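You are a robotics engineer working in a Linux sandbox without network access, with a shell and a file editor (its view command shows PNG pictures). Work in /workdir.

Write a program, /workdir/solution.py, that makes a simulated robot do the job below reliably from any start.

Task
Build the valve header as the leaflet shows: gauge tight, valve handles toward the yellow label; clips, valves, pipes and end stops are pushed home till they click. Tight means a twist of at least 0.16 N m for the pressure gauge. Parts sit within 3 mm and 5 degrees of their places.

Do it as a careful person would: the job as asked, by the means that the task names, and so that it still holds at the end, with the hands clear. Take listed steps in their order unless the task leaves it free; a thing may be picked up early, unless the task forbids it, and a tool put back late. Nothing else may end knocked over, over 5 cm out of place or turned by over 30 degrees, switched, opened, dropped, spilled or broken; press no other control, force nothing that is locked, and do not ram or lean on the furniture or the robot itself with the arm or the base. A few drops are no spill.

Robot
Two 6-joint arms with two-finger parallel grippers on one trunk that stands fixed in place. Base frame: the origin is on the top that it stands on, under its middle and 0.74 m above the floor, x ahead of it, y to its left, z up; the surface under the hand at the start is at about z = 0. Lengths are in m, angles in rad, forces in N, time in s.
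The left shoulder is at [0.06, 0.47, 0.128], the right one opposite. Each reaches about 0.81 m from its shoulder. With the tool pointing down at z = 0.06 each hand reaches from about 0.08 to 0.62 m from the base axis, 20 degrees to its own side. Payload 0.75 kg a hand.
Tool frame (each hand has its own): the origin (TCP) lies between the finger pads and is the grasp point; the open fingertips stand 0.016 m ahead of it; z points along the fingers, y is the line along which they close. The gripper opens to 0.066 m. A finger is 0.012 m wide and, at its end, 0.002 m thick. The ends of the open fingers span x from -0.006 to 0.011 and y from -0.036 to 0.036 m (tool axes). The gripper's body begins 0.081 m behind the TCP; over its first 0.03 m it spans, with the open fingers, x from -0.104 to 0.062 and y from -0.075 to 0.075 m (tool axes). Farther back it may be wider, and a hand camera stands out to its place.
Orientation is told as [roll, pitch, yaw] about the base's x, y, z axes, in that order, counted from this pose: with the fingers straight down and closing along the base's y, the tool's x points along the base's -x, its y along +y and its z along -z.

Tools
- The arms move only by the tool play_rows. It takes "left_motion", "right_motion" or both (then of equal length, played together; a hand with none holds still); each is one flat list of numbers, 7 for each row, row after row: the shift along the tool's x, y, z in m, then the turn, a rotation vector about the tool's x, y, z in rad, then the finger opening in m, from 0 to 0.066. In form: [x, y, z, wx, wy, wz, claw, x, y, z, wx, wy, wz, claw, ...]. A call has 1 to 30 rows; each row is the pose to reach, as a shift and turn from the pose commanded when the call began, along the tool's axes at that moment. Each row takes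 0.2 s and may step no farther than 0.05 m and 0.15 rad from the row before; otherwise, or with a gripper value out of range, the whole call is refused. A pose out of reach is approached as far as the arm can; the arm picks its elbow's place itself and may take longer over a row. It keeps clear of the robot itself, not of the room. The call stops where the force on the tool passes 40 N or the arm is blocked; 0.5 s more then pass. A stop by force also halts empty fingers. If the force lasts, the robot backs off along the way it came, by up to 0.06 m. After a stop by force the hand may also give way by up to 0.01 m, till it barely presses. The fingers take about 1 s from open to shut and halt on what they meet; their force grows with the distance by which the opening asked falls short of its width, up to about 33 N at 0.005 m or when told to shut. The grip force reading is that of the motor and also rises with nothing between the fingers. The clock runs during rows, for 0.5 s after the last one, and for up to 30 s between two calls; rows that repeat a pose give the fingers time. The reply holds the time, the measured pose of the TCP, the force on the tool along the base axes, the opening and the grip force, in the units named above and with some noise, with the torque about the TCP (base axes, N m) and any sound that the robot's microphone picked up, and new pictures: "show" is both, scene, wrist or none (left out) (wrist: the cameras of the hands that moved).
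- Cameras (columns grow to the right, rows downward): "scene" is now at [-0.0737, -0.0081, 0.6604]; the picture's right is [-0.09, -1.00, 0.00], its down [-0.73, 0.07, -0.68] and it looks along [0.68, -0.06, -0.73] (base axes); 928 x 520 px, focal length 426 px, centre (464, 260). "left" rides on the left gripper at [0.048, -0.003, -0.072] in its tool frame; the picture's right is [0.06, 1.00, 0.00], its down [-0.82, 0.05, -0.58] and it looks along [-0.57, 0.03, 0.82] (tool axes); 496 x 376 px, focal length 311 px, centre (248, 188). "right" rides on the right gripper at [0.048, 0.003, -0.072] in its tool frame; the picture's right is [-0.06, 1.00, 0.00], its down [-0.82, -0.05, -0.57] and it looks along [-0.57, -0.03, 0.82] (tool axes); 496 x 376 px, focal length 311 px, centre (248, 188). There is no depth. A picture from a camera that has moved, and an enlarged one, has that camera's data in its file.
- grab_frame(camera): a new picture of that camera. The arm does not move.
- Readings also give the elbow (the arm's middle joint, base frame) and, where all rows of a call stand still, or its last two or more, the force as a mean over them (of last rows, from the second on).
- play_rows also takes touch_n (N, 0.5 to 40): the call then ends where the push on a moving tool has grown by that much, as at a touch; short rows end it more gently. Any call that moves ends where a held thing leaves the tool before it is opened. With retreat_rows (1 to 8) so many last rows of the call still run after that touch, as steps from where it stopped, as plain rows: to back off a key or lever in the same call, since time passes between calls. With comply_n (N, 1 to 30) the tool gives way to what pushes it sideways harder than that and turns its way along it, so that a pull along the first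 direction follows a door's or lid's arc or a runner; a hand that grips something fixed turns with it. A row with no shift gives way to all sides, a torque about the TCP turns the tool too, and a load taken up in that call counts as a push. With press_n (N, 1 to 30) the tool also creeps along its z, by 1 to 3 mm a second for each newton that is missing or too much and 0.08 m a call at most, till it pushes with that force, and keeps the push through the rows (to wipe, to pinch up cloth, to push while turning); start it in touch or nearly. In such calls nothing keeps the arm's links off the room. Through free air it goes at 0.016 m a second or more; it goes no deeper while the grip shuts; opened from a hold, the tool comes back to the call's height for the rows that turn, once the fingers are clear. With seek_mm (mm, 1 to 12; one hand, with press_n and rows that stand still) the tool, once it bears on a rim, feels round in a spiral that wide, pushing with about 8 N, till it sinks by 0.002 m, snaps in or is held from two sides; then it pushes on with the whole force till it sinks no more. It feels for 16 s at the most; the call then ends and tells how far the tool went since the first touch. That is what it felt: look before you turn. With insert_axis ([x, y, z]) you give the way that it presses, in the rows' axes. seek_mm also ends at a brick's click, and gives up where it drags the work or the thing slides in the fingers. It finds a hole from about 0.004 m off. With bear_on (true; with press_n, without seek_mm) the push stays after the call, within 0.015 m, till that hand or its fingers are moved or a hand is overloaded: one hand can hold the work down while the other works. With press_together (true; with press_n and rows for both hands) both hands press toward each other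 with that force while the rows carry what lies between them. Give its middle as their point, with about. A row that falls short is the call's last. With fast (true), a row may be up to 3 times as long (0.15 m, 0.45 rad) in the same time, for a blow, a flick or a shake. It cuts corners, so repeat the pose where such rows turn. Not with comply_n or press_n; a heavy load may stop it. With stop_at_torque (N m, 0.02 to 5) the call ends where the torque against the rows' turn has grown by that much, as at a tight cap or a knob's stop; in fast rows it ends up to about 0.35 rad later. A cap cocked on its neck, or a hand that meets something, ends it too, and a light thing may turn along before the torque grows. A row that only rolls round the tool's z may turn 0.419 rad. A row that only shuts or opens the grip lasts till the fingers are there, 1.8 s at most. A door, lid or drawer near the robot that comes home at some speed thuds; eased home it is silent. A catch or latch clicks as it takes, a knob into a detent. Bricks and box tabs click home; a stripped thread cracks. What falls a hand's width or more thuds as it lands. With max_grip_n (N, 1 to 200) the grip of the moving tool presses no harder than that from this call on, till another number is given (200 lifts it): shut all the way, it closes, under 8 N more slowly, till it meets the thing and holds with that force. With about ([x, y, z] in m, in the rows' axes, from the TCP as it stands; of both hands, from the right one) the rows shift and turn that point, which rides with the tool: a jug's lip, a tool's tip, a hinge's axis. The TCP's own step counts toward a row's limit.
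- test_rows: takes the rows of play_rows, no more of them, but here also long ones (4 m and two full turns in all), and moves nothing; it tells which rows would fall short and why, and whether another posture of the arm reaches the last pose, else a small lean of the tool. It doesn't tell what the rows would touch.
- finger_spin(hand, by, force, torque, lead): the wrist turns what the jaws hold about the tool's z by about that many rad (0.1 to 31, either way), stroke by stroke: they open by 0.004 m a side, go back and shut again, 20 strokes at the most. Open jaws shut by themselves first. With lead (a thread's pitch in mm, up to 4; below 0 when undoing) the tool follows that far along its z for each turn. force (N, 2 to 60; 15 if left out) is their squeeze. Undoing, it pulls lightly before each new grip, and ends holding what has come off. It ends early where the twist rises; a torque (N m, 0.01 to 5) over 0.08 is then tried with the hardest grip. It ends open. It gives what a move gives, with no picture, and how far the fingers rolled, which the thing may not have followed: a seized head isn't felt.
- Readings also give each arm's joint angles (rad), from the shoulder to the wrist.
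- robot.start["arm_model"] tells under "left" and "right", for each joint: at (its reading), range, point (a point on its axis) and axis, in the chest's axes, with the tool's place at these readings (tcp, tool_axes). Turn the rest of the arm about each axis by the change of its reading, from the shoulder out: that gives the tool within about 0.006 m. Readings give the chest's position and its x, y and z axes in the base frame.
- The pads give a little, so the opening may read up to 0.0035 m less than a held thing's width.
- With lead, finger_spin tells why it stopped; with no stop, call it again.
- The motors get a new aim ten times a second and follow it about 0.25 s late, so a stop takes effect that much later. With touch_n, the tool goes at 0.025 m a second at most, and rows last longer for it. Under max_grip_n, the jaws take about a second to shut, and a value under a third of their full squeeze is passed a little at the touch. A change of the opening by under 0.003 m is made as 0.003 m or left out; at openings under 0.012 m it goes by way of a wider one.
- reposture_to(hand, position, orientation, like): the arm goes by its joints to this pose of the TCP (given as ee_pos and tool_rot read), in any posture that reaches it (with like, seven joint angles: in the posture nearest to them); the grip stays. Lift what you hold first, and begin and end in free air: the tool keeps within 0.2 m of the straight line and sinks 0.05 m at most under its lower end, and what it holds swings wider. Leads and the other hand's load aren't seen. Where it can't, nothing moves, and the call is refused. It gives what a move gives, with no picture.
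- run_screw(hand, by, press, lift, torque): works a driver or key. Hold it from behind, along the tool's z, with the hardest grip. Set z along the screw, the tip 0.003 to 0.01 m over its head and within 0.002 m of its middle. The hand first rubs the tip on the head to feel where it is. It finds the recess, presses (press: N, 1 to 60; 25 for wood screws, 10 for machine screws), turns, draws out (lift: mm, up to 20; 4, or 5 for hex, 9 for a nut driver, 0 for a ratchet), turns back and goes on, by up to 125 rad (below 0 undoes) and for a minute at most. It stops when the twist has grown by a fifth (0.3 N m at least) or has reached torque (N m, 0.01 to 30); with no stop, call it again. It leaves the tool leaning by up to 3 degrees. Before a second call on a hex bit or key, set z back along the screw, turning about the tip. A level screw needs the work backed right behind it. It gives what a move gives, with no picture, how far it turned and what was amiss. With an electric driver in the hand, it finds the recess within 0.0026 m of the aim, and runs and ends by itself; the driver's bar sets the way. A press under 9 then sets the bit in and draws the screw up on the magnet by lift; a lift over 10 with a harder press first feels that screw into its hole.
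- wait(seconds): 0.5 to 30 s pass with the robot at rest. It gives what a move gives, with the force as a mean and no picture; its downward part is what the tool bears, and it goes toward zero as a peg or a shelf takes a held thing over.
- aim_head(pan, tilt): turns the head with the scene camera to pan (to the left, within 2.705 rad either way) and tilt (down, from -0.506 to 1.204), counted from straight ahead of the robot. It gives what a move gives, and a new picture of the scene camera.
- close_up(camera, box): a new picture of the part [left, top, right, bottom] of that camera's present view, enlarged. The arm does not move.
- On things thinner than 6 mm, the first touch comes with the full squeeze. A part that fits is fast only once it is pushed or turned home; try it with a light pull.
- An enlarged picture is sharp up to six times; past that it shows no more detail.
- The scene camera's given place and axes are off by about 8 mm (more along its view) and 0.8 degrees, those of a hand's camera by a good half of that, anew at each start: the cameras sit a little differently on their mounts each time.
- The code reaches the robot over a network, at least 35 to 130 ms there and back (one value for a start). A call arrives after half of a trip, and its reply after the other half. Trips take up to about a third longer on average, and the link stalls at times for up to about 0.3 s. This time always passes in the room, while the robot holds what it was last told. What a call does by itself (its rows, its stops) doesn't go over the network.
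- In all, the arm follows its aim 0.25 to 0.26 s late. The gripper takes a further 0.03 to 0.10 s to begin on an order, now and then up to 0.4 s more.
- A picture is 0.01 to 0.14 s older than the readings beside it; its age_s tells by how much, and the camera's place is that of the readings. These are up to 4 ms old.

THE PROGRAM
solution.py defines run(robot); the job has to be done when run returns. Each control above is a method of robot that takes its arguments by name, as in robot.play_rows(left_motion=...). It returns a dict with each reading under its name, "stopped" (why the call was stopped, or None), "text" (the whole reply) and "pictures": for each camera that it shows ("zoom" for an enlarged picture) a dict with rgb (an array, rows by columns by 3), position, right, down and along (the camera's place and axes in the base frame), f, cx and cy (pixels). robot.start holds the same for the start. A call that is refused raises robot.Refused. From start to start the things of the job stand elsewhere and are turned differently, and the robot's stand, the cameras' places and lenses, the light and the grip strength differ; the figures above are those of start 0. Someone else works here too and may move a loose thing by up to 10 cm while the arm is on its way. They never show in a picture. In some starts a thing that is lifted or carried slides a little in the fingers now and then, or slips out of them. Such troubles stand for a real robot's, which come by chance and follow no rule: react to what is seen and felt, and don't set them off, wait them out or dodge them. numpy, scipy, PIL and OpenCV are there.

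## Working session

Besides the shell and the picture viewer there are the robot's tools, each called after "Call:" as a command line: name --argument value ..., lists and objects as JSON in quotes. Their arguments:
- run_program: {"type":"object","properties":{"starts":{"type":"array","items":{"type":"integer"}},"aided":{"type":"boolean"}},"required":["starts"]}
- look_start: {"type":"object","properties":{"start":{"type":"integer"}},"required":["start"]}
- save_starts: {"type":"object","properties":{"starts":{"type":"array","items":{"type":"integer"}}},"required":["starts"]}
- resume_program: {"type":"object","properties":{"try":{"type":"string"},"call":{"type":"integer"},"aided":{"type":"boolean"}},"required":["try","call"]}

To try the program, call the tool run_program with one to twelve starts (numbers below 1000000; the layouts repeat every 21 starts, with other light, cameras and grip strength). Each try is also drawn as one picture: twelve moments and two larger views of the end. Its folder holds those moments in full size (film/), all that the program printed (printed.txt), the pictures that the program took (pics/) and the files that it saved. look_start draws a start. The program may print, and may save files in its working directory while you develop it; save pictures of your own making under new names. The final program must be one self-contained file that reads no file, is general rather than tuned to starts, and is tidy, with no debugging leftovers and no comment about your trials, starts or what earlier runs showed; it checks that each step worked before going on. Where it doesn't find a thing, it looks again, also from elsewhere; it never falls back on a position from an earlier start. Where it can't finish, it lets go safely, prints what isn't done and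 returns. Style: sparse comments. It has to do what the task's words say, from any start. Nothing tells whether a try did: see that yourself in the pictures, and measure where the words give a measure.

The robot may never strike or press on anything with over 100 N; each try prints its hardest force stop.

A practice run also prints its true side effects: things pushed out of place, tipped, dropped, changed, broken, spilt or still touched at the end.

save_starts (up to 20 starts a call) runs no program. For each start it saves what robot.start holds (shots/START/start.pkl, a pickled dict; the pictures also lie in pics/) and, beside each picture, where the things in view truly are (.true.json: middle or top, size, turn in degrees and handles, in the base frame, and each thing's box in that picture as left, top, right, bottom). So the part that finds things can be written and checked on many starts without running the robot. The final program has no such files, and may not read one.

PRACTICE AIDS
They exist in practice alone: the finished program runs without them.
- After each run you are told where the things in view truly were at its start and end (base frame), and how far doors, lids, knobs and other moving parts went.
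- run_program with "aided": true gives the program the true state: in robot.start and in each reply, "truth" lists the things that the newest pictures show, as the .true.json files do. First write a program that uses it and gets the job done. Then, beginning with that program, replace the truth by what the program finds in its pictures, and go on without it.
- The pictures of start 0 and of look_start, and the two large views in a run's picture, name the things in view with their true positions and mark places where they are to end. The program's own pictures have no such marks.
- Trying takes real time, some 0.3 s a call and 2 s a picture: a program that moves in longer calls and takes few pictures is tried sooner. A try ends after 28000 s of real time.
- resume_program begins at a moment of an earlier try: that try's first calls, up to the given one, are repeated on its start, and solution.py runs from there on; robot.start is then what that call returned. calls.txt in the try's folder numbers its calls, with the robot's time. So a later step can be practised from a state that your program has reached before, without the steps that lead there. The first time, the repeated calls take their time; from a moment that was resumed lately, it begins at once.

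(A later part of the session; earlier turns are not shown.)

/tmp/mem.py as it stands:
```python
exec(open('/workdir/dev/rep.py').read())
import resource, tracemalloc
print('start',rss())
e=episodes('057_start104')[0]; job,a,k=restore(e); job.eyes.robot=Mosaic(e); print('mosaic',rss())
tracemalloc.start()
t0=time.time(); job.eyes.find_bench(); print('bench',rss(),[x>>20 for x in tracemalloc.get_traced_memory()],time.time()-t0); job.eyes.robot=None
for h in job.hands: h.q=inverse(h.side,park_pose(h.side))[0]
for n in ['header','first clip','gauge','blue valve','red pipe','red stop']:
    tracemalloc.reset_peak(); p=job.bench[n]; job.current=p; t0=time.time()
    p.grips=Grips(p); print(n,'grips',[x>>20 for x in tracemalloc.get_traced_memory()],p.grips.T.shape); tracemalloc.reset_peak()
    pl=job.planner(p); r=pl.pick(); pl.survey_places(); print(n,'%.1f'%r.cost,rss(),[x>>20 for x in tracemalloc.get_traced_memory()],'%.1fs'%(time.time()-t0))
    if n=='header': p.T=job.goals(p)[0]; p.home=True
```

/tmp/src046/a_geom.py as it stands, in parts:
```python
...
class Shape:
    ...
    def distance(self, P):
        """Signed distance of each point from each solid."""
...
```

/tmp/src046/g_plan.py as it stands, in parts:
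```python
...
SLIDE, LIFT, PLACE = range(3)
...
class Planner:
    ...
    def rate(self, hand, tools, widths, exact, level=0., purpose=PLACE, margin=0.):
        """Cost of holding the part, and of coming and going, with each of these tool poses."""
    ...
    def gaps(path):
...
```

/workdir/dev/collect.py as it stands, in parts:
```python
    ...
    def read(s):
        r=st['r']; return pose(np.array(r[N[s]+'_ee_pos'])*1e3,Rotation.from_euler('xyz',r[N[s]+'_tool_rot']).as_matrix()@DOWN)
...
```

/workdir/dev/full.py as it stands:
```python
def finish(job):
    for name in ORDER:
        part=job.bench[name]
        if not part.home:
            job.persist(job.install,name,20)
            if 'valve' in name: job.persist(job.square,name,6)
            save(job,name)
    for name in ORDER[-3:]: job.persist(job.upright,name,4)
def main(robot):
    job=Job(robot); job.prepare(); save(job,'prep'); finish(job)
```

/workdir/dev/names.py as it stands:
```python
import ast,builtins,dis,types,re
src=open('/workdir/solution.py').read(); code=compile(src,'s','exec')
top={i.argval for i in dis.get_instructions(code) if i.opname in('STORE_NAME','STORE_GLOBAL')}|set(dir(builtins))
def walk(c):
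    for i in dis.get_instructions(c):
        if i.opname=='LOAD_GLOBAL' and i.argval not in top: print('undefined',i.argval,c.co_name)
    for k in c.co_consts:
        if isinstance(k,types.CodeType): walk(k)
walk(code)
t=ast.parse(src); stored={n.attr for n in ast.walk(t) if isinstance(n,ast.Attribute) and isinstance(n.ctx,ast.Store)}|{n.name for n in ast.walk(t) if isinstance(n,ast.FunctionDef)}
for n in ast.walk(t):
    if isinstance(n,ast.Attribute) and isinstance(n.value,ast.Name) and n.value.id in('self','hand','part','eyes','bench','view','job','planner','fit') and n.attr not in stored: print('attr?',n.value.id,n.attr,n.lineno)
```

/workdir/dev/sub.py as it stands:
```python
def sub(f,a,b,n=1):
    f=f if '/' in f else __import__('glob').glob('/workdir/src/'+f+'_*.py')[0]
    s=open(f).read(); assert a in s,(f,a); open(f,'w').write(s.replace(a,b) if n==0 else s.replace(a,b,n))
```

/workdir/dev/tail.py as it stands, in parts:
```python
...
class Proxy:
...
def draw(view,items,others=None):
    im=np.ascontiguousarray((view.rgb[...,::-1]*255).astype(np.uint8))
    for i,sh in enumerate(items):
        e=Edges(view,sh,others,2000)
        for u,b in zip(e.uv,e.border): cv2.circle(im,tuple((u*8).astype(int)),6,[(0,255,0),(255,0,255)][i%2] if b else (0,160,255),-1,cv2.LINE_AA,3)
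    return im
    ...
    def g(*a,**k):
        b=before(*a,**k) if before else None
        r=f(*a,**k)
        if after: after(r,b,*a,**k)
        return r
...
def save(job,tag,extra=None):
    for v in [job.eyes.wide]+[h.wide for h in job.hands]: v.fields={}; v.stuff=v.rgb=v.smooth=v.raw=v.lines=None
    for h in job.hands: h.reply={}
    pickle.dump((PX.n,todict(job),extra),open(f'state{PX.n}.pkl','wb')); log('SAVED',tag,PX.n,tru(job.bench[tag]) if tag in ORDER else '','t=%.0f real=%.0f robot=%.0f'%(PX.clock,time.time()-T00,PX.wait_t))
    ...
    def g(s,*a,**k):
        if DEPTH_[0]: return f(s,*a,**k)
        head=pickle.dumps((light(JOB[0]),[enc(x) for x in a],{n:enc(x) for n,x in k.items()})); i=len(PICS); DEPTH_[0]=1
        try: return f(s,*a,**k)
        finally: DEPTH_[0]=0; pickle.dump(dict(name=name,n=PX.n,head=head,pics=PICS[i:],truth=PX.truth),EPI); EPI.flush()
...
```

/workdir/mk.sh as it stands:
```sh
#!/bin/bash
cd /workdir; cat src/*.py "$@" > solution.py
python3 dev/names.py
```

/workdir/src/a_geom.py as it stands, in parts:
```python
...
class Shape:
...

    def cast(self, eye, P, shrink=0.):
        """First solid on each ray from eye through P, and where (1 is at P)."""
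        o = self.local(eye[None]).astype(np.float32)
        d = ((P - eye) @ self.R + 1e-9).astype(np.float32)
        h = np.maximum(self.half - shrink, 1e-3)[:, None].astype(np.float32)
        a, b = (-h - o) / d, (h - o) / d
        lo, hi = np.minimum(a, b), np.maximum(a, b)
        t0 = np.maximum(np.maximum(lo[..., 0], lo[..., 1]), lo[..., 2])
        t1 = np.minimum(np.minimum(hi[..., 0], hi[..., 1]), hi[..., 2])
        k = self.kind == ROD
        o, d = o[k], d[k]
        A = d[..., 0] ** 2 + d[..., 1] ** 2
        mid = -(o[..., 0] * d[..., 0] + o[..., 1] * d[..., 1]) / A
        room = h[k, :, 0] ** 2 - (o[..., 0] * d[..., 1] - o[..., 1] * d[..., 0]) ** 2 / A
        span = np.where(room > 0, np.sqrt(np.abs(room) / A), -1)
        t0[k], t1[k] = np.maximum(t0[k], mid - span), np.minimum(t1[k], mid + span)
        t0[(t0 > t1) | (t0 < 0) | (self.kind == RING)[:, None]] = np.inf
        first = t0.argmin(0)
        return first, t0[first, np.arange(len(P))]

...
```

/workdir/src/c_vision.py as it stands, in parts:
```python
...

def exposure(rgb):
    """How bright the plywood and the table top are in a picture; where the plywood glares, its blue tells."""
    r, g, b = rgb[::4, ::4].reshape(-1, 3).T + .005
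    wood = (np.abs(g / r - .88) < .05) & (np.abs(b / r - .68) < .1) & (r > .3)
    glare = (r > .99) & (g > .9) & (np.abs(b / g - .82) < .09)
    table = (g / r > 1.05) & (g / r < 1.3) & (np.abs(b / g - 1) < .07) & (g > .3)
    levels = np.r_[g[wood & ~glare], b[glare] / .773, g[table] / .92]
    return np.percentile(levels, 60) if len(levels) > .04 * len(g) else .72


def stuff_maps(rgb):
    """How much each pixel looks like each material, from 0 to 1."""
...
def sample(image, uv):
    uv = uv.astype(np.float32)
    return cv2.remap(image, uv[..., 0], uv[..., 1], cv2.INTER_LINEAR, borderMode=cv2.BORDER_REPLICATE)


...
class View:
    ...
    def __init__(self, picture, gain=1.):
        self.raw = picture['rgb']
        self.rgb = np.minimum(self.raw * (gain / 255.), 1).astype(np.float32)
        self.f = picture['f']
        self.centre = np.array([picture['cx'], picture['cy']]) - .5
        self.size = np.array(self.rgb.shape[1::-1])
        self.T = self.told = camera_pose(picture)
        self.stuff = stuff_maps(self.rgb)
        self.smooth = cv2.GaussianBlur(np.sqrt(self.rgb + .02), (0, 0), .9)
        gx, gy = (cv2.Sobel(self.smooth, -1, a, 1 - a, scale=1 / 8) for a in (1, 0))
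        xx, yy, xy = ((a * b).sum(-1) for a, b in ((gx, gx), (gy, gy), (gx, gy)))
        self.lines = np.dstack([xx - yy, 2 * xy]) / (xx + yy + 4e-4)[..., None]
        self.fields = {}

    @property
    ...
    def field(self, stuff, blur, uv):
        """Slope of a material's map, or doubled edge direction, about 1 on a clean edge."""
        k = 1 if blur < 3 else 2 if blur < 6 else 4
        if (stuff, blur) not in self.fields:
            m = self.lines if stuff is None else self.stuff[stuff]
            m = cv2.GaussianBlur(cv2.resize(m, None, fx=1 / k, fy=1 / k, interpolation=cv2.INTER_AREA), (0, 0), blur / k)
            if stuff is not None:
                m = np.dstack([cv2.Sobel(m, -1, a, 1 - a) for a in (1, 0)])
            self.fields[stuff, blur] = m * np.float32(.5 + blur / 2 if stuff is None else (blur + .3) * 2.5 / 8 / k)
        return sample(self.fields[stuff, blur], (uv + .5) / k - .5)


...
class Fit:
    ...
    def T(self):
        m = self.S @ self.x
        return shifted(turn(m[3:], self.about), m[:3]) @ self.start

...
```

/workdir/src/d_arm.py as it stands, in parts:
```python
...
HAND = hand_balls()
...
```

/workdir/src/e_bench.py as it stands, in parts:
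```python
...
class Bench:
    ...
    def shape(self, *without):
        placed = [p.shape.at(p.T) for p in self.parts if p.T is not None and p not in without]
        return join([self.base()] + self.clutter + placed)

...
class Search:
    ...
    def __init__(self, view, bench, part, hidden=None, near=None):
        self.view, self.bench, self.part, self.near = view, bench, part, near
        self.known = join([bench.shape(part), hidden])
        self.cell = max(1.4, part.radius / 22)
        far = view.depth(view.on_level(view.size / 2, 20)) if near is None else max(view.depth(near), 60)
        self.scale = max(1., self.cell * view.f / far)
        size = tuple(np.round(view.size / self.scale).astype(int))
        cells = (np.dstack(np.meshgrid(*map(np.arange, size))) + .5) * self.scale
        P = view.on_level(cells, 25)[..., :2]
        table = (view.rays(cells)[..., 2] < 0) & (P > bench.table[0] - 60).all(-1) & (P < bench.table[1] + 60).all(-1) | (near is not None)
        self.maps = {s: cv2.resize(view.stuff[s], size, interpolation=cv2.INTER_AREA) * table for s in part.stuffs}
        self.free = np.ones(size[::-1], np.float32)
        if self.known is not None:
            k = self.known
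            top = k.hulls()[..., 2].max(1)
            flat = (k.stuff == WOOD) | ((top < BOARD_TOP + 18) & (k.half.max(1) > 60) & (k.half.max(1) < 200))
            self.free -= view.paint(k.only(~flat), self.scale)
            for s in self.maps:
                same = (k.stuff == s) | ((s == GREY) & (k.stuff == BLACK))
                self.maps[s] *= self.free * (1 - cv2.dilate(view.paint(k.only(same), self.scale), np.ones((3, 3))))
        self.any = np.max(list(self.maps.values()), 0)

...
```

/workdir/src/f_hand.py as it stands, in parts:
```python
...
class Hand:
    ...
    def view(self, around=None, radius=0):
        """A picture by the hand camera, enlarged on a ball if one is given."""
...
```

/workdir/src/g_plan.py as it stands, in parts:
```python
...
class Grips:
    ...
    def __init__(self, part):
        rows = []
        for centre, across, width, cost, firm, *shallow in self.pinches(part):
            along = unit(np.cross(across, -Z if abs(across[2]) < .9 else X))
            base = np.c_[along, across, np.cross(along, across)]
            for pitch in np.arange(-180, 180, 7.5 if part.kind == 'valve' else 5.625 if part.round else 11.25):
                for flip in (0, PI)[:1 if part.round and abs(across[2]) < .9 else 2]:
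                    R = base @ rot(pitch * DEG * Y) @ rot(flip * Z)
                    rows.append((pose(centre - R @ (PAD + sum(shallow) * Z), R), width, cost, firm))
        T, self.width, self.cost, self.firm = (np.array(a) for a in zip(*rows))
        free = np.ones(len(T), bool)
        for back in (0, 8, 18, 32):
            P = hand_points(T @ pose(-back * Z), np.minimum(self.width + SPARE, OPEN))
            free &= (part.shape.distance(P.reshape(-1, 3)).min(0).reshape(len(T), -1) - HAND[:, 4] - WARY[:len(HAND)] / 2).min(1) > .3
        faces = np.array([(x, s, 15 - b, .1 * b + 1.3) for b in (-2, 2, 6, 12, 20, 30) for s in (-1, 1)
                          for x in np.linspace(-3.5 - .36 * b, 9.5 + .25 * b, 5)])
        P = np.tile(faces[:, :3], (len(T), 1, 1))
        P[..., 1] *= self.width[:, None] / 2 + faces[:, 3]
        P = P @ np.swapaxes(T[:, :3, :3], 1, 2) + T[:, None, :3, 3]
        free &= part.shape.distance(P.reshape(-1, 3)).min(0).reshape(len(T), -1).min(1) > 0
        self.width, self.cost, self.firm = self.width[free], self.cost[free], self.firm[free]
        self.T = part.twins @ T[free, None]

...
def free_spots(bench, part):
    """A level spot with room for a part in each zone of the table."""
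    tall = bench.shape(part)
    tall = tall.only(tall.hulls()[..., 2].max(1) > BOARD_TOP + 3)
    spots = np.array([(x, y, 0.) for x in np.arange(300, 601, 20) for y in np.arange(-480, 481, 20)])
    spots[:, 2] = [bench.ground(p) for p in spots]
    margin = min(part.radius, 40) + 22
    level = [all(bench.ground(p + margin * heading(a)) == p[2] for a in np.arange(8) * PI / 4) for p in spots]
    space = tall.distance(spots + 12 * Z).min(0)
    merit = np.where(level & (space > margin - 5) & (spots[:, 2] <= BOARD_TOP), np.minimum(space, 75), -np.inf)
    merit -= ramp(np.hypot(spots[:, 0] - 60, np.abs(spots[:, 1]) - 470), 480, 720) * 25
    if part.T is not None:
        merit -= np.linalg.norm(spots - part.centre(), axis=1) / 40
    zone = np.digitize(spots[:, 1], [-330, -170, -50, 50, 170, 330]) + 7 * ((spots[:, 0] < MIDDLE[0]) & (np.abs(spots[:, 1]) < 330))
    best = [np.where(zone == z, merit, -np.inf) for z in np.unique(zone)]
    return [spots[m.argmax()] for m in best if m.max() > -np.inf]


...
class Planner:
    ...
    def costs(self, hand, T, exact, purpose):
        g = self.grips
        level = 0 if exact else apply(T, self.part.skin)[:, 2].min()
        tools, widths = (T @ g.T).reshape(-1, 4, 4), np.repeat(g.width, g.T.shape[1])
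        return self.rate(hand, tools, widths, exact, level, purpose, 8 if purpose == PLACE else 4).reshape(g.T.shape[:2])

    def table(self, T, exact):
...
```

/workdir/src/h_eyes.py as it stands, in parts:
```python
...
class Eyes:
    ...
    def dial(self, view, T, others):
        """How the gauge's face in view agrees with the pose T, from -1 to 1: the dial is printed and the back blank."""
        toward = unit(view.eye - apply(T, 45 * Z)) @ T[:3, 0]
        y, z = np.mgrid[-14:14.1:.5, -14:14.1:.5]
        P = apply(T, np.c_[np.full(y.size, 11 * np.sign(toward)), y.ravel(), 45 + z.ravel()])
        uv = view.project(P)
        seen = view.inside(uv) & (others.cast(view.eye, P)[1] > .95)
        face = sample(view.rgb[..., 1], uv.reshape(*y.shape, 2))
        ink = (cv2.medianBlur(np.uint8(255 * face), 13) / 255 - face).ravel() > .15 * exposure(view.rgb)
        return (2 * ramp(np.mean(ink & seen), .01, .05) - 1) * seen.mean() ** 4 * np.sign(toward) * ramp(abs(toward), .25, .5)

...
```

```bash
cd /workdir && cp -r src /tmp/src_0340 && cat > /tmp/e.py <<'E'
exec(open('dev/sub.py').read())
sub('c','''        self.raw = picture['rgb']
        self.rgb = np.minimum(self.raw * (gain / 255.), 1).astype(np.float32)
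        self.f = picture['f']
''','''        self.raw, self.gain, self.f = picture['rgb'], gain, picture['f']
''')
sub('c','''        self.size = np.array(self.rgb.shape[1::-1])
''','''        self.size = np.array(self.raw.shape[1::-1])
''')
sub('c','''        self.stuff = stuff_maps(self.rgb)
        self.smooth = cv2.GaussianBlur(np.sqrt(self.rgb + .02), (0, 0), .9)
''','''        rgb = self.rgb()
        self.stuff = {stuff: np.uint8(255 * m + .5) for stuff, m in stuff_maps(rgb).items()}
        self.smooth = cv2.GaussianBlur(np.sqrt(rgb + .02), (0, 0), .9)
''')
sub('c','''        self.lines = np.dstack([xx - yy, 2 * xy]) / (xx + yy + 4e-4)[..., None]
        self.fields = {}
''','''        self.lines = np.int8(np.round(127 * np.dstack([xx - yy, 2 * xy]) / (xx + yy + 4e-4)[..., None]))
        self.fields = {}

    def rgb(self):
        return np.minimum(self.raw * np.float32(self.gain / 255.), 1)

    def map(self, stuff):
        return self.lines / np.float32(127) if stuff is None else self.stuff[stuff] / np.float32(255)
''')
sub('c','''            m = self.lines if stuff is None else self.stuff[stuff]
            m = cv2.GaussianBlur(cv2.resize(m, None,''','''            m = cv2.GaussianBlur(cv2.resize(self.map(stuff), None,''')
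sub('c','''            self.fields[stuff, blur] = m * np.float32(.5 + blur / 2 if stuff is None else (blur + .3) * 2.5 / 8 / k)
        return sample(self.fields[stuff, blur], (uv + .5) / k - .5)''','''            scale = .5 + blur / 2 if stuff is None else (blur + .3) * 2.5 / 8 / k
            self.fields[stuff, blur] = np.int16(4096 * scale * m)
        return sample(self.fields[stuff, blur], (uv + .5) / k - .5) / np.float32(4096)''')
sub('e','cv2.resize(view.stuff[s], size','cv2.resize(view.map(s), size')
sub('h','''        face = sample(view.rgb[..., 1], uv.reshape(*y.shape, 2))
''','''        rgb = view.rgb()
        face = sample(rgb[..., 1], uv.reshape(*y.shape, 2))
''')
sub('h','exposure(view.rgb)','exposure(rgb)')
sub('a','''    def cast(self''','''    def gaps(self, P):
        """Signed distance of points, in an array of any shape, from the whole."""
        flat = P.reshape(-1, 3)
        return np.concatenate([self.distance(flat[i:i + 5000]).min(0) for i in range(0, len(flat), 5000)]).reshape(P.shape[:-1])

    def cast(self''')
sub('g','(part.shape.distance(P.reshape(-1, 3)).min(0).reshape(len(T), -1) - HAND','(part.shape.gaps(P) - HAND')
sub('g','part.shape.distance(P.reshape(-1, 3)).min(0).reshape(len(T), -1).min(1) > 0','part.shape.gaps(P).min(1) > 0')
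sub('g','tall.distance(spots + 12 * Z).min(0)','tall.gaps(spots + 12 * Z)')
sub('g','''        return self.rate(hand, tools, widths, exact, level, purpose, 8 if purpose == PLACE else 4).reshape(g.T.shape[:2])
''','''        margin = 8 if purpose == PLACE else 4
        batches = [self.rate(hand, tools[i:i + 1600], widths[i:i + 1600], exact, level, purpose, margin) for i in range(0, len(tools), 1600)]
        return np.concatenate(batches).reshape(g.T.shape[:2])
''')
sub('dev/tail.py','view.rgb[...,::-1]','view.rgb()[...,::-1]')
sub('dev/tail.py','v.stuff=v.rgb=v.smooth','v.stuff=v.smooth')
E
python3 /tmp/e.py && python3 /tmp/mem.py
```

```text
start (95, 95)
mosaic (127, 127)
bench (214, 280) [21, 132] 38.081559896469116
header grips [21, 31] (232, 1, 4, 4)
header 16.9 (212, 280) [22, 38] 2.8s
first clip grips [22, 28] (790, 2, 4, 4)
first clip 3.3 (212, 280) [25, 50] 4.1s
gauge grips [25, 30] (451, 1, 4, 4)
gauge 1.8 (212, 280) [23, 32] 1.7s
blue valve grips [24, 44] (1524, 1, 4, 4)
blue valve 9.3 (225, 280) [36, 61] 7.5s
red pipe grips [36, 37] (128, 48, 4, 4)
red pipe 0.7 (225, 280) [23, 58] 8.9s
red stop grips [24, 26] (320, 24, 4, 4)
red stop 1.0 (225, 280) [24, 65] 7.1s
```

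```bash
cd /workdir && diff -r src /tmp/src_0340 | head -80; ls runs | tail -3
```

```text
diff -r src/a_geom.py /tmp/src_0340/a_geom.py
164,168d163
<     def gaps(self, P):
<         """Signed distance of points, in an array of any shape, from the whole."""
<         flat = P.reshape(-1, 3)
<         return np.concatenate([self.distance(flat[i:i + 5000]).min(0) for i in range(0, len(flat), 5000)]).reshape(P.shape[:-1])
< 
diff -r src/c_vision.py /tmp/src_0340/c_vision.py
65c65,67
<         self.raw, self.gain, self.f = picture['rgb'], gain, picture['f']
---
>         self.raw = picture['rgb']
>         self.rgb = np.minimum(self.raw * (gain / 255.), 1).astype(np.float32)
>         self.f = picture['f']
67c69
<         self.size = np.array(self.raw.shape[1::-1])
---
>         self.size = np.array(self.rgb.shape[1::-1])
69,71c71,72
<         rgb = self.rgb()
<         self.stuff = {stuff: np.uint8(255 * m + .5) for stuff, m in stuff_maps(rgb).items()}
<         self.smooth = cv2.GaussianBlur(np.sqrt(rgb + .02), (0, 0), .9)
---
>         self.stuff = stuff_maps(self.rgb)
>         self.smooth = cv2.GaussianBlur(np.sqrt(self.rgb + .02), (0, 0), .9)
74c75
<         self.lines = np.int8(np.round(127 * np.dstack([xx - yy, 2 * xy]) / (xx + yy + 4e-4)[..., None]))
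---
>         self.lines = np.dstack([xx - yy, 2 * xy]) / (xx + yy + 4e-4)[..., None]
77,82d77
<     def rgb(self):
<         return np.minimum(self.raw * np.float32(self.gain / 255.), 1)
< 
<     def map(self, stuff):
<         return self.lines / np.float32(127) if stuff is None else self.stuff[stuff] / np.float32(255)
< 
118c113,114
<             m = cv2.GaussianBlur(cv2.resize(self.map(stuff), None, fx=1 / k, fy=1 / k, interpolation=cv2.INTER_AREA), (0, 0), blur / k)
---
>             m = self.lines if stuff is None else self.stuff[stuff]
>             m = cv2.GaussianBlur(cv2.resize(m, None, fx=1 / k, fy=1 / k, interpolation=cv2.INTER_AREA), (0, 0), blur / k)
121,123c117,118
<             scale = .5 + blur / 2 if stuff is None else (blur + .3) * 2.5 / 8 / k
<             self.fields[stuff, blur] = np.int16(4096 * scale * m)
<         return sample(self.fields[stuff, blur], (uv + .5) / k - .5) / np.float32(4096)
---
>             self.fields[stuff, blur] = m * np.float32(.5 + blur / 2 if stuff is None else (blur + .3) * 2.5 / 8 / k)
>         return sample(self.fields[stuff, blur], (uv + .5) / k - .5)
diff -r src/e_bench.py /tmp/src_0340/e_bench.py
74c74
<         self.maps = {s: cv2.resize(view.map(s), size, interpolation=cv2.INTER_AREA) * table for s in part.stuffs}
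---
>         self.maps = {s: cv2.resize(view.stuff[s], size, interpolation=cv2.INTER_AREA) * table for s in part.stuffs}
diff -r src/g_plan.py /tmp/src_0340/g_plan.py
29c29
<             free &= (part.shape.gaps(P) - HAND[:, 4] - WARY[:len(HAND)] / 2).min(1) > .3
---
>             free &= (part.shape.distance(P.reshape(-1, 3)).min(0).reshape(len(T), -1) - HAND[:, 4] - WARY[:len(HAND)] / 2).min(1) > .3
35c35
<         free &= part.shape.gaps(P).min(1) > 0
---
>         free &= part.shape.distance(P.reshape(-1, 3)).min(0).reshape(len(T), -1).min(1) > 0
98c98
<     space = tall.gaps(spots + 12 * Z)
---
>     space = tall.distance(spots + 12 * Z).min(0)
177,179c177
<         margin = 8 if purpose == PLACE else 4
<         batches = [self.rate(hand, tools[i:i + 1600], widths[i:i + 1600], exact, level, purpose, margin) for i in range(0, len(tools), 1600)]
<         return np.concatenate(batches).reshape(g.T.shape[:2])
---
>         return self.rate(hand, tools, widths, exact, level, purpose, 8 if purpose == PLACE else 4).reshape(g.T.shape[:2])
diff -r src/h_eyes.py /tmp/src_0340/h_eyes.py
103,105c103,104
<         rgb = view.rgb()
<         face = sample(rgb[..., 1], uv.reshape(*y.shape, 2))
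<         ink = (cv2.medianBlur(np.uint8(255 * face), 13) / 255 - face).ravel() > .15 * exposure(rgb)
---
>         face = sample(view.rgb[..., 1], uv.reshape(*y.shape, 2))
>         ink = (cv2.medianBlur(np.uint8(255 * face), 13) / 255 - face).ravel() > .15 * exposure(view.rgb)
062_start106
063_start104
064_start104
```

```bash
cd /workdir && (python3 dev/fb.py 057_start104 057_start100 057_start102 2>&1 | cut -c1-330 &  python3 dev/fb.py 057_start103 057_start108 057_start1059 2>&1 | cut -c1-330; wait); ./mk.sh dev/tail.py dev/full.py
```

```text
057_start103 23s | hhe [0.82] | bva [0.88] | wva [0.72] | rva [0.81] | gga [0.69] | fcl [0.69] d1 t0/1 | scl [0.66] d2 t0/0 | bst [0.84] | wst [0.71] | rst [0.95]
Traceback (most recent call last):
  File "/workdir/dev/fb.py", line 4, in <module>
    e=episodes(run)[0]; job,a,k=restore(e); job.eyes.robot=Mosaic(e); t0=time.time(); sc={}
      ~~~~~~~~~~~~~^^^
IndexError: list index out of range
057_start104 20s | hhe [0.84] | bva [0.68] | wva [0.8] | rva [0.81] | gga [0.77] | fcl [0.73] d1 t0/0 | scl [0.71] d2 t0/1 | bst [1.01] | wst [0.77] | rst [0.93]
057_start100 20s | hhe [0.91] | bva [0.81] | wva [0.79] | rva [0.78] | gga [0.76] | fcl [0.84] d2 t0/0 | scl [0.81] d0 t0/1 | bst [0.89] | wst [0.8] | rst [0.98]
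Traceback (most recent call last):
  File "/workdir/dev/fb.py", line 4, in <module>
    e=episodes(run)[0]; job,a,k=restore(e); job.eyes.robot=Mosaic(e); t0=time.time(); sc={}
      ~~~~~~~~~~~~~^^^
IndexError: list index out of range
```

Call:
run_program --starts '[105,106,1057,1059,123,124,129,110]' --aided true

```text
start 105: the program ran to its end; ended at 1274 s after 697 calls; force stops 0; side effects: none; picture: runs/065_start105/film.png
truly, at the start (base frame, m): brass header middle [0.575, 0.041, 0.039], turned 90.0 degrees; saddle clip middle [0.558, -0.192, 0.024], turned -107.0 degrees; saddle clip middle [0.611, 0.258, 0.024], turned -19.0 degrees; pressure gauge middle [0.6, 0.36, 0.049], turned 90.0 degrees; red push-fit valve middle [0.599, -0.235, 0.024], turned 164.0 degrees; white push-fit valve middle [0.632, -0.054, 0.024], turned 69.0 degrees; blue push-fit valve middle [0.293, -0.196, 0.01], turned 173.0 degrees; red pipe length middle [0.52, 0.285, 0.057], turned 90.0 degrees; white pipe length middle [0.445, 0.285, 0.057], turned 90.0 degrees; blue pipe length middle [0.37, 0.285, 0.057], turned 90.0 degrees; red end stop middle [0.478, -0.335, 0.011], turned 102.0 degrees; white end stop middle [0.522, 0.369, 0.025], turned 15.0 degrees; blue end stop middle [0.482, -0.27, 0.025], turned -21.0 degrees; leaflet middle [0.168, -0.022, 0.133], turned 92.0 degrees; header mount middle [0.425, 0.05, 0.042], turned 90.0 degrees; valve header board middle [0.485, 0.05, 0.016], turned 90.0 degrees
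truly, at the end (base frame, m): brass header middle [0.424, 0.043, 0.066], turned 90.0 degrees; saddle clip middle [0.424, -0.074, 0.068], turned -90.0 degrees; saddle clip middle [0.424, 0.176, 0.068], turned -91.0 degrees; pressure gauge middle [0.423, 0.138, 0.107], turned 90.0 degrees; red push-fit valve middle [0.431, -0.026, 0.105], turned 92.0 degrees; white push-fit valve middle [0.431, 0.029, 0.105], turned 92.0 degrees; blue push-fit valve middle [0.431, 0.084, 0.105], turned 91.0 degrees; red pipe length middle [0.424, -0.026, 0.16], turned 120.0 degrees; white pipe length middle [0.424, 0.029, 0.16], turned 150.0 degrees; blue pipe length middle [0.424, 0.084, 0.16], turned -166.0 degrees; red end stop middle [0.425, -0.026, 0.198], turned 148.0 degrees; white end stop middle [0.424, 0.029, 0.198], turned 0.0 degrees; blue end stop middle [0.424, 0.084, 0.198], turned 67.0 degrees; scrap tray middle [0.3, 0.495, 0.013], turned 90.0 degrees

start 106: the program ran to its end; ended at 1335 s after 727 calls; force stops 0; side effects: none; picture: runs/065_start106/film.png
truly, at the start (base frame, m): brass header middle [0.598, -0.046, 0.037], turned -62.0 degrees; saddle clip middle [0.577, -0.353, 0.024], turned -30.0 degrees; saddle clip middle [0.592, 0.163, 0.024], turned -121.0 degrees; pressure gauge middle [0.608, 0.233, 0.025], turned -43.0 degrees; red push-fit valve middle [0.545, -0.236, 0.024], turned -165.0 degrees; white push-fit valve middle [0.508, -0.343, 0.024], turned 70.0 degrees; blue push-fit valve middle [0.312, -0.276, 0.021], turned -145.0 degrees; red pipe length middle [0.52, 0.185, 0.057], turned 90.0 degrees; white pipe length middle [0.445, 0.185, 0.057], turned 90.0 degrees; blue pipe length middle [0.37, 0.185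, 0.057], turned 90.0 degrees; red end stop middle [0.458, -0.373, 0.025], turned -87.0 degrees; white end stop middle [0.485, 0.283, 0.025], turned 134.0 degrees; blue end stop middle [0.435, -0.433, 0.011], turned 125.0 degrees; leaflet middle [0.199, -0.009, 0.133], turned 92.0 degrees; header mount middle [0.425, -0.05, 0.042], turned 90.0 degrees; valve header board middle [0.485, -0.05, 0.016], turned 90.0 degrees
truly, at the end (base frame, m): brass header middle [0.424, -0.058, 0.066], turned 90.0 degrees; saddle clip middle [0.424, -0.174, 0.068], turned -90.0 degrees; saddle clip middle [0.424, 0.076, 0.068], turned 90.0 degrees; pressure gauge middle [0.424, 0.037, 0.107], turned 90.0 degrees; red push-fit valve middle [0.431, -0.127, 0.105], turned 90.0 degrees; white push-fit valve middle [0.431, -0.072, 0.105], turned 91.0 degrees; blue push-fit valve middle [0.431, -0.017, 0.105], turned 89.0 degrees; red pipe length middle [0.424, -0.127, 0.16], turned 150.0 degrees; white pipe length middle [0.423, -0.072, 0.16], turned 135.0 degrees; blue pipe length middle [0.424, -0.017, 0.16], turned 149.0 degrees; red end stop middle [0.424, -0.127, 0.198], turned -28.0 degrees; white end stop middle [0.423, -0.072, 0.198], turned 178.0 degrees; blue end stop middle [0.424, -0.017, 0.198], turned 61.0 degrees; scrap tray middle [0.3, 0.395, 0.013], turned 90.0 degrees

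start 1057: the program ran to its end; ended at 1207 s after 651 calls; force stops 0; side effects: none; picture: runs/065_start1057/film.png
truly, at the start (base frame, m): brass header middle [0.575, 0.041, 0.039], turned 90.0 degrees; saddle clip middle [0.631, 0.023, 0.024], turned -148.0 degrees; saddle clip middle [0.542, 0.342, 0.024], turned -68.0 degrees; pressure gauge middle [0.6, 0.36, 0.049], turned 90.0 degrees; red push-fit valve middle [0.522, -0.081, 0.024], turned 134.0 degrees; white push-fit valve middle [0.462, -0.255, 0.024], turned -157.0 degrees; blue push-fit valve middle [0.329, -0.136, 0.024], turned -170.0 degrees; red pipe length middle [0.52, 0.285, 0.057], turned 90.0 degrees; white pipe length middle [0.445, 0.285, 0.057], turned 90.0 degrees; blue pipe length middle [0.37, 0.285, 0.057], turned 90.0 degrees; red end stop middle [0.368, -0.379, 0.012], turned 167.0 degrees; white end stop middle [0.47, 0.389, 0.025], turned -104.0 degrees; blue end stop middle [0.344, -0.357, 0.011], turned -168.0 degrees; leaflet middle [0.19, 0.029, 0.133], turned 89.0 degrees; header mount middle [0.425, 0.05, 0.042], turned 90.0 degrees; valve header board middle [0.485, 0.05, 0.016], turned 90.0 degrees
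truly, at the end (base frame, m): brass header middle [0.425, 0.042, 0.066], turned 91.0 degrees; saddle clip middle [0.427, -0.075, 0.068], turned -89.0 degrees; saddle clip middle [0.424, 0.175, 0.068], turned -89.0 degrees; pressure gauge middle [0.424, 0.137, 0.107], turned 90.0 degrees; red push-fit valve middle [0.433, -0.027, 0.105], turned 91.0 degrees; white push-fit valve middle [0.432, 0.028, 0.105], turned 91.0 degrees; blue push-fit valve middle [0.432, 0.083, 0.105], turned 90.0 degrees; red pipe length middle [0.426, -0.027, 0.16], turned 142.0 degrees; white pipe length middle [0.425, 0.028, 0.16], turned 150.0 degrees; blue pipe length middle [0.424, 0.084, 0.16], turned -165.0 degrees; red end stop middle [0.426, -0.027, 0.198], turned 142.0 degrees; white end stop middle [0.425, 0.028, 0.198], turned -90.0 degrees; blue end stop middle [0.424, 0.084, 0.198], turned -62.0 degrees; scrap tray middle [0.3, 0.495, 0.013], turned 90.0 degrees

start 1059: the program ran to its end; ended at 1207 s after 685 calls; force stops 0; side effects: none; picture: runs/065_start1059/film.png
truly, at the start (base frame, m): brass header middle [0.575, 0.041, 0.039], turned 90.0 degrees; saddle clip middle [0.629, -0.025, 0.024], turned 75.0 degrees; saddle clip middle [0.52, 0.179, 0.024], turned -150.0 degrees; pressure gauge middle [0.57, 0.3, 0.025], turned 107.0 degrees; red push-fit valve middle [0.621, -0.248, 0.024], turned -136.0 degrees; white push-fit valve middle [0.466, -0.235, 0.024], turned -63.0 degrees; blue push-fit valve middle [0.364, -0.211, 0.024], turned 75.0 degrees; red pipe length middle [0.52, 0.285, 0.057], turned 90.0 degrees; white pipe length middle [0.445, 0.285, 0.057], turned 90.0 degrees; blue pipe length middle [0.37, 0.285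, 0.057], turned 90.0 degrees; red end stop middle [0.677, -0.085, 0.011], turned 165.0 degrees; white end stop middle [0.497, 0.422, 0.011], turned -18.0 degrees; blue end stop middle [0.487, -0.314, 0.011], turned -172.0 degrees; header mount middle [0.425, 0.05, 0.042], turned 90.0 degrees; leaflet middle [0.175, 0.009, 0.133], turned 89.0 degrees; valve header board middle [0.485, 0.05, 0.016], turned 90.0 degrees
truly, at the end (base frame, m): brass header middle [0.425, 0.041, 0.066], turned 90.0 degrees; saddle clip middle [0.426, -0.076, 0.068], turned -89.0 degrees; saddle clip middle [0.425, 0.174, 0.068], turned -90.0 degrees; pressure gauge middle [0.425, 0.136, 0.107], turned 90.0 degrees; red push-fit valve middle [0.432, -0.028, 0.105], turned 89.0 degrees; white push-fit valve middle [0.432, 0.027, 0.105], turned 89.0 degrees; blue push-fit valve middle [0.432, 0.082, 0.105], turned 91.0 degrees; red pipe length middle [0.425, -0.028, 0.16], turned 120.0 degrees; white pipe length middle [0.425, 0.027, 0.16], turned 150.0 degrees; blue pipe length middle [0.424, 0.082, 0.16], turned 173.0 degrees; red end stop middle [0.425, -0.028, 0.198], turned 164.0 degrees; white end stop middle [0.425, 0.027, 0.198], turned -19.0 degrees; blue end stop middle [0.424, 0.082, 0.198], turned -172.0 degrees; scrap tray middle [0.3, 0.495, 0.013], turned 90.0 degrees

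start 123: the program ran to its end; ended at 1259 s after 694 calls; force stops 0; side effects: none; picture: runs/065_start123/film.png
truly, at the start (base frame, m): brass header middle [0.596, 0.012, 0.039], turned 73.0 degrees; saddle clip middle [0.609, -0.209, 0.024], turned 58.0 degrees; saddle clip middle [0.629, 0.241, 0.024], turned 136.0 degrees; pressure gauge middle [0.6, 0.31, 0.049], turned 90.0 degrees; red push-fit valve middle [0.543, -0.291, 0.024], turned -110.0 degrees; white push-fit valve middle [0.456, -0.279, 0.024], turned 65.0 degrees; blue push-fit valve middle [0.311, -0.254, 0.021], turned -139.0 degrees; red pipe length middle [0.52, 0.235, 0.057], turned 90.0 degrees; white pipe length middle [0.445, 0.235, 0.057], turned 90.0 degrees; blue pipe length middle [0.37, 0.235, 0.057], turned 90.0 degrees; red end stop middle [0.664, -0.291, 0.011], turned -161.0 degrees; white end stop middle [0.47, 0.341, 0.025], turned -102.0 degrees; blue end stop middle [0.534, -0.37, 0.011], turned -20.0 degrees; leaflet middle [0.178, 0.072, 0.133], turned 94.0 degrees; header mount middle [0.425, 0.0, 0.042], turned 90.0 degrees; valve header board middle [0.485, 0.0, 0.016], turned 90.0 degrees
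truly, at the end (base frame, m): brass header middle [0.424, -0.009, 0.066], turned 90.0 degrees; saddle clip middle [0.424, -0.126, 0.068], turned 90.0 degrees; saddle clip middle [0.425, 0.124, 0.068], turned 90.0 degrees; pressure gauge middle [0.424, 0.086, 0.107], turned 90.0 degrees; red push-fit valve middle [0.431, -0.078, 0.105], turned 90.0 degrees; white push-fit valve middle [0.431, -0.023, 0.105], turned 90.0 degrees; blue push-fit valve middle [0.431, 0.031, 0.105], turned 90.0 degrees; red pipe length middle [0.424, -0.079, 0.16], turned 120.0 degrees; white pipe length middle [0.424, -0.023, 0.16], turned 135.0 degrees; blue pipe length middle [0.424, 0.031, 0.161], turned 179.0 degrees; red end stop middle [0.424, -0.079, 0.198], turned -118.0 degrees; white end stop middle [0.424, -0.023, 0.198], turned -119.0 degrees; blue end stop middle [0.423, 0.031, 0.198], turned -22.0 degrees; scrap tray middle [0.3, 0.445, 0.013], turned 90.0 degrees

start 124: the program ran to its end; ended at 1274 s after 694 calls; force stops 1, the hardest at 40 N; side effects: none; picture: runs/065_start124/film.png
truly, at the start (base frame, m): brass header middle [0.578, 0.078, 0.039], turned 115.0 degrees; saddle clip middle [0.629, -0.175, 0.024], turned -150.0 degrees; saddle clip middle [0.53, 0.346, 0.024], turned 85.0 degrees; pressure gauge middle [0.609, 0.339, 0.025], turned -17.0 degrees; red push-fit valve middle [0.566, -0.236, 0.024], turned 39.0 degrees; white push-fit valve middle [0.568, -0.131, 0.024], turned -136.0 degrees; blue push-fit valve middle [0.388, -0.225, 0.024], turned -106.0 degrees; red pipe length middle [0.52, 0.285, 0.057], turned 90.0 degrees; white pipe length middle [0.445, 0.285, 0.057], turned 90.0 degrees; blue pipe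 length middle [0.37, 0.285, 0.057], turned 90.0 degrees; red end stop middle [0.403, -0.319, 0.011], turned 165.0 degrees; white end stop middle [0.508, 0.393, 0.025], turned -62.0 degrees; blue end stop middle [0.31, -0.307, 0.012], turned 137.0 degrees; leaflet middle [0.181, 0.102, 0.133], turned 95.0 degrees; header mount middle [0.425, 0.05, 0.042], turned 90.0 degrees; valve header board middle [0.485, 0.05, 0.016], turned 90.0 degrees
truly, at the end (base frame, m): brass header middle [0.424, 0.043, 0.066], turned 90.0 degrees; saddle clip middle [0.425, -0.074, 0.068], turned -90.0 degrees; saddle clip middle [0.424, 0.176, 0.068], turned 90.0 degrees; pressure gauge middle [0.424, 0.138, 0.107], turned 90.0 degrees; red push-fit valve middle [0.432, -0.026, 0.105], turned 90.0 degrees; white push-fit valve middle [0.431, 0.029, 0.105], turned 91.0 degrees; blue push-fit valve middle [0.431, 0.084, 0.105], turned 91.0 degrees; red pipe length middle [0.425, -0.026, 0.16], turned 119.0 degrees; white pipe length middle [0.424, 0.03, 0.16], turned 150.0 degrees; blue pipe length middle [0.424, 0.084, 0.16], turned -165.0 degrees; red end stop middle [0.426, -0.025, 0.198], turned 104.0 degrees; white end stop middle [0.424, 0.03, 0.198], turned -79.0 degrees; blue end stop middle [0.424, 0.084, 0.198], turned 3.0 degrees; scrap tray middle [0.3, 0.495, 0.013], turned 90.0 degrees

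start 129: the program ran to its end; ended at 1191 s after 672 calls; force stops 0; side effects: none; picture: runs/065_start129/film.png
truly, at the start (base frame, m): brass header middle [0.602, -0.031, 0.039], turned -97.0 degrees; saddle clip middle [0.505, -0.343, 0.024], turned 177.0 degrees; saddle clip middle [0.552, 0.254, 0.024], turned 165.0 degrees; pressure gauge middle [0.58, 0.166, 0.025], turned -101.0 degrees; red push-fit valve middle [0.462, -0.308, 0.024], turned -64.0 degrees; white push-fit valve middle [0.594, -0.325, 0.024], turned 47.0 degrees; blue push-fit valve middle [0.306, -0.13, 0.019], turned 148.0 degrees; red pipe length middle [0.52, 0.185, 0.057], turned 90.0 degrees; white pipe length middle [0.445, 0.185, 0.057], turned 90.0 degrees; blue pipe length middle [0.37, 0.185, 0.057], turned 90.0 degrees; red end stop middle [0.395, -0.444, 0.011], turned 89.0 degrees; white end stop middle [0.528, 0.355, 0.011], turned -92.0 degrees; blue end stop middle [0.665, -0.264, 0.012], turned 93.0 degrees; leaflet middle [0.176, -0.058, 0.133], turned 87.0 degrees; header mount middle [0.425, -0.05, 0.042], turned 90.0 degrees; valve header board middle [0.485, -0.05, 0.016], turned 90.0 degrees
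truly, at the end (base frame, m): brass header middle [0.424, -0.057, 0.066], turned 90.0 degrees; saddle clip middle [0.424, -0.174, 0.068], turned -90.0 degrees; saddle clip middle [0.425, 0.076, 0.068], turned 89.0 degrees; pressure gauge middle [0.424, 0.038, 0.107], turned 90.0 degrees; red push-fit valve middle [0.431, -0.127, 0.105], turned 89.0 degrees; white push-fit valve middle [0.431, -0.071, 0.105], turned 90.0 degrees; blue push-fit valve middle [0.431, -0.017, 0.105], turned 90.0 degrees; red pipe length middle [0.424, -0.127, 0.16], turned 150.0 degrees; white pipe length middle [0.423, -0.071, 0.161], turned 136.0 degrees; blue pipe length middle [0.424, -0.017, 0.16], turned 149.0 degrees; red end stop middle [0.424, -0.127, 0.198], turned 150.0 degrees; white end stop middle [0.422, -0.07, 0.198], turned -62.0 degrees; blue end stop middle [0.423, -0.017, 0.198], turned 27.0 degrees; scrap tray middle [0.3, 0.395, 0.013], turned 90.0 degrees

start 110: the program ran to its end; ended at 1193 s after 637 calls; force stops 0; side effects: none; picture: runs/065_start110/film.png
truly, at the start (base frame, m): brass header middle [0.575, 0.041, 0.039], turned 90.0 degrees; saddle clip middle [0.502, -0.154, 0.024], turned -70.0 degrees; saddle clip middle [0.595, 0.316, 0.024], turned 104.0 degrees; pressure gauge middle [0.628, 0.165, 0.025], turned -95.0 degrees; red push-fit valve middle [0.528, -0.098, 0.024], turned -52.0 degrees; white push-fit valve middle [0.522, -0.226, 0.024], turned -173.0 degrees; blue push-fit valve middle [0.332, -0.124, 0.023], turned -179.0 degrees; red pipe length middle [0.52, 0.285, 0.057], turned 90.0 degrees; white pipe length middle [0.445, 0.285, 0.057], turned 90.0 degrees; blue pipe length middle [0.37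, 0.285, 0.057], turned 90.0 degrees; red end stop middle [0.39, -0.35, 0.011], turned 122.0 degrees; white end stop middle [0.491, 0.331, 0.025], turned 103.0 degrees; blue end stop middle [0.641, -0.268, 0.025], turned 21.0 degrees; leaflet middle [0.203, 0.12, 0.133], turned 90.0 degrees; header mount middle [0.425, 0.05, 0.042], turned 90.0 degrees; valve header board middle [0.485, 0.05, 0.016], turned 90.0 degrees
truly, at the end (base frame, m): brass header middle [0.424, 0.043, 0.066], turned 90.0 degrees; saddle clip middle [0.424, -0.074, 0.068], turned -90.0 degrees; saddle clip middle [0.424, 0.176, 0.068], turned 90.0 degrees; pressure gauge middle [0.424, 0.138, 0.107], turned 89.0 degrees; red push-fit valve middle [0.43, -0.026, 0.105], turned 91.0 degrees; white push-fit valve middle [0.431, 0.029, 0.105], turned 91.0 degrees; blue push-fit valve middle [0.431, 0.083, 0.105], turned 90.0 degrees; red pipe length middle [0.423, -0.026, 0.16], turned 120.0 degrees; white pipe length middle [0.423, 0.029, 0.16], turned 154.0 degrees; blue pipe length middle [0.424, 0.083, 0.16], turned -165.0 degrees; red end stop middle [0.423, -0.026, 0.198], turned 1.0 degrees; white end stop middle [0.423, 0.029, 0.198], turned 89.0 degrees; blue end stop middle [0.424, 0.083, 0.198], turned -9.0 degrees; scrap tray middle [0.3, 0.495, 0.013], turned 90.0 degrees
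```

```bash
cd /workdir && dev/F 065; grep -h "NOTE wound" runs/065*/log.txt | tr '\n' ' '; cat runs/065_start124/printed.txt | head; ls runs/065_start124 | grep -v "^[po][0-9]\|state"
```

```text
== 065_start105 [697] END t=1272 real=1875 robot=1424
taps: he1 fc1 sc2 ga1 bv2 wv1 rv1 rp1 wp1 bp1 rs1 ws1 bs1 
== 065_start1057 [651] END t=1205 real=1885 robot=1509
[463] NOTE feel red pipe False 4
[476] NOTE feel red pipe False 4
taps: he1 fc1 sc6 ga1 bv1 wv1 rv1 rp4! rp4! rp3 wp1 bp1 rs1 ws1 bs1 
== 065_start1059 [685] END t=1206 real=1712 robot=1349
[160] PRINT gauge: the gauge is not to be seen
taps: he1 fc2 sc1 ga1 bv1 wv1 rv1 rp1 wp1 bp1 rs1 ws1 bs1 
== 065_start106 [727] END t=1333 real=1932 robot=1507
[202]    ! play_rows stopped in row 6 (left hand): the held thing left the tool; the commanded pose is now the measured one []
[202] PRINT gauge: stopped in row 6 (left hand): the held thing left the tool; the commanded pose is now the measured one
[266]    ! play_rows  ['heard: pop, pop']
taps: he1 fc1 sc1 ga2 bv1 wv2 rv1 rp1 wp1 bp1 rs1 ws1 bs1 
== 065_start110 [637] END t=1191 real=1788 robot=1415
[600] PRINT blue stop: the blue stop does not lie as thought
taps: he1 fc1 sc1 ga1 bv1 wv1 rv1 rp1 wp1 bp2 rs1 ws1 bs1 
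== 065_start123 [694] END t=1259 real=1814 robot=1393
[50] PRINT header: the header does not lie as thought
[90] PRINT header: the header cannot be taken as it lies
[655] NOTE feel blue stop False 4
taps: he1 fc1 sc1 ga1 bv1 wv1 rv1 rp1 wp1 bp1 rs1 ws1 bs4! bs4 
== 065_start124 [694] END t=1272 real=1863 robot=1470
[107]    ! play_rows stopped in row 2 (right hand): the force on the tool passed its limit at 40 N (the readings are from after th
taps: he1 fc2 sc3 ga1 bv1 wv1 rv1 rp1 wp1 bp1 rs1 ws1 bs1 
== 065_start129 [672] END t=1189 real=1744 robot=1378
taps: he1 fc1 sc2 ga2 bv1 wv1 rv1 rp1 wp1 bp1 rs1 ws3 bs4 
[261] NOTE wound 1082.0 True [255] NOTE wound 1081.6 True [296] NOTE wound 1081.6 True [339] NOTE wound 1081.5 True [259] NOTE wound 1082.0 True [308] NOTE wound 1081.6 True [290] NOTE wound 1081.4 True [281] NOTE wound 1081.2 True calls.txt
episodes.pkl
film
film.png
log.txt
pics
printed.txt
servo.pkl
solution.py
```

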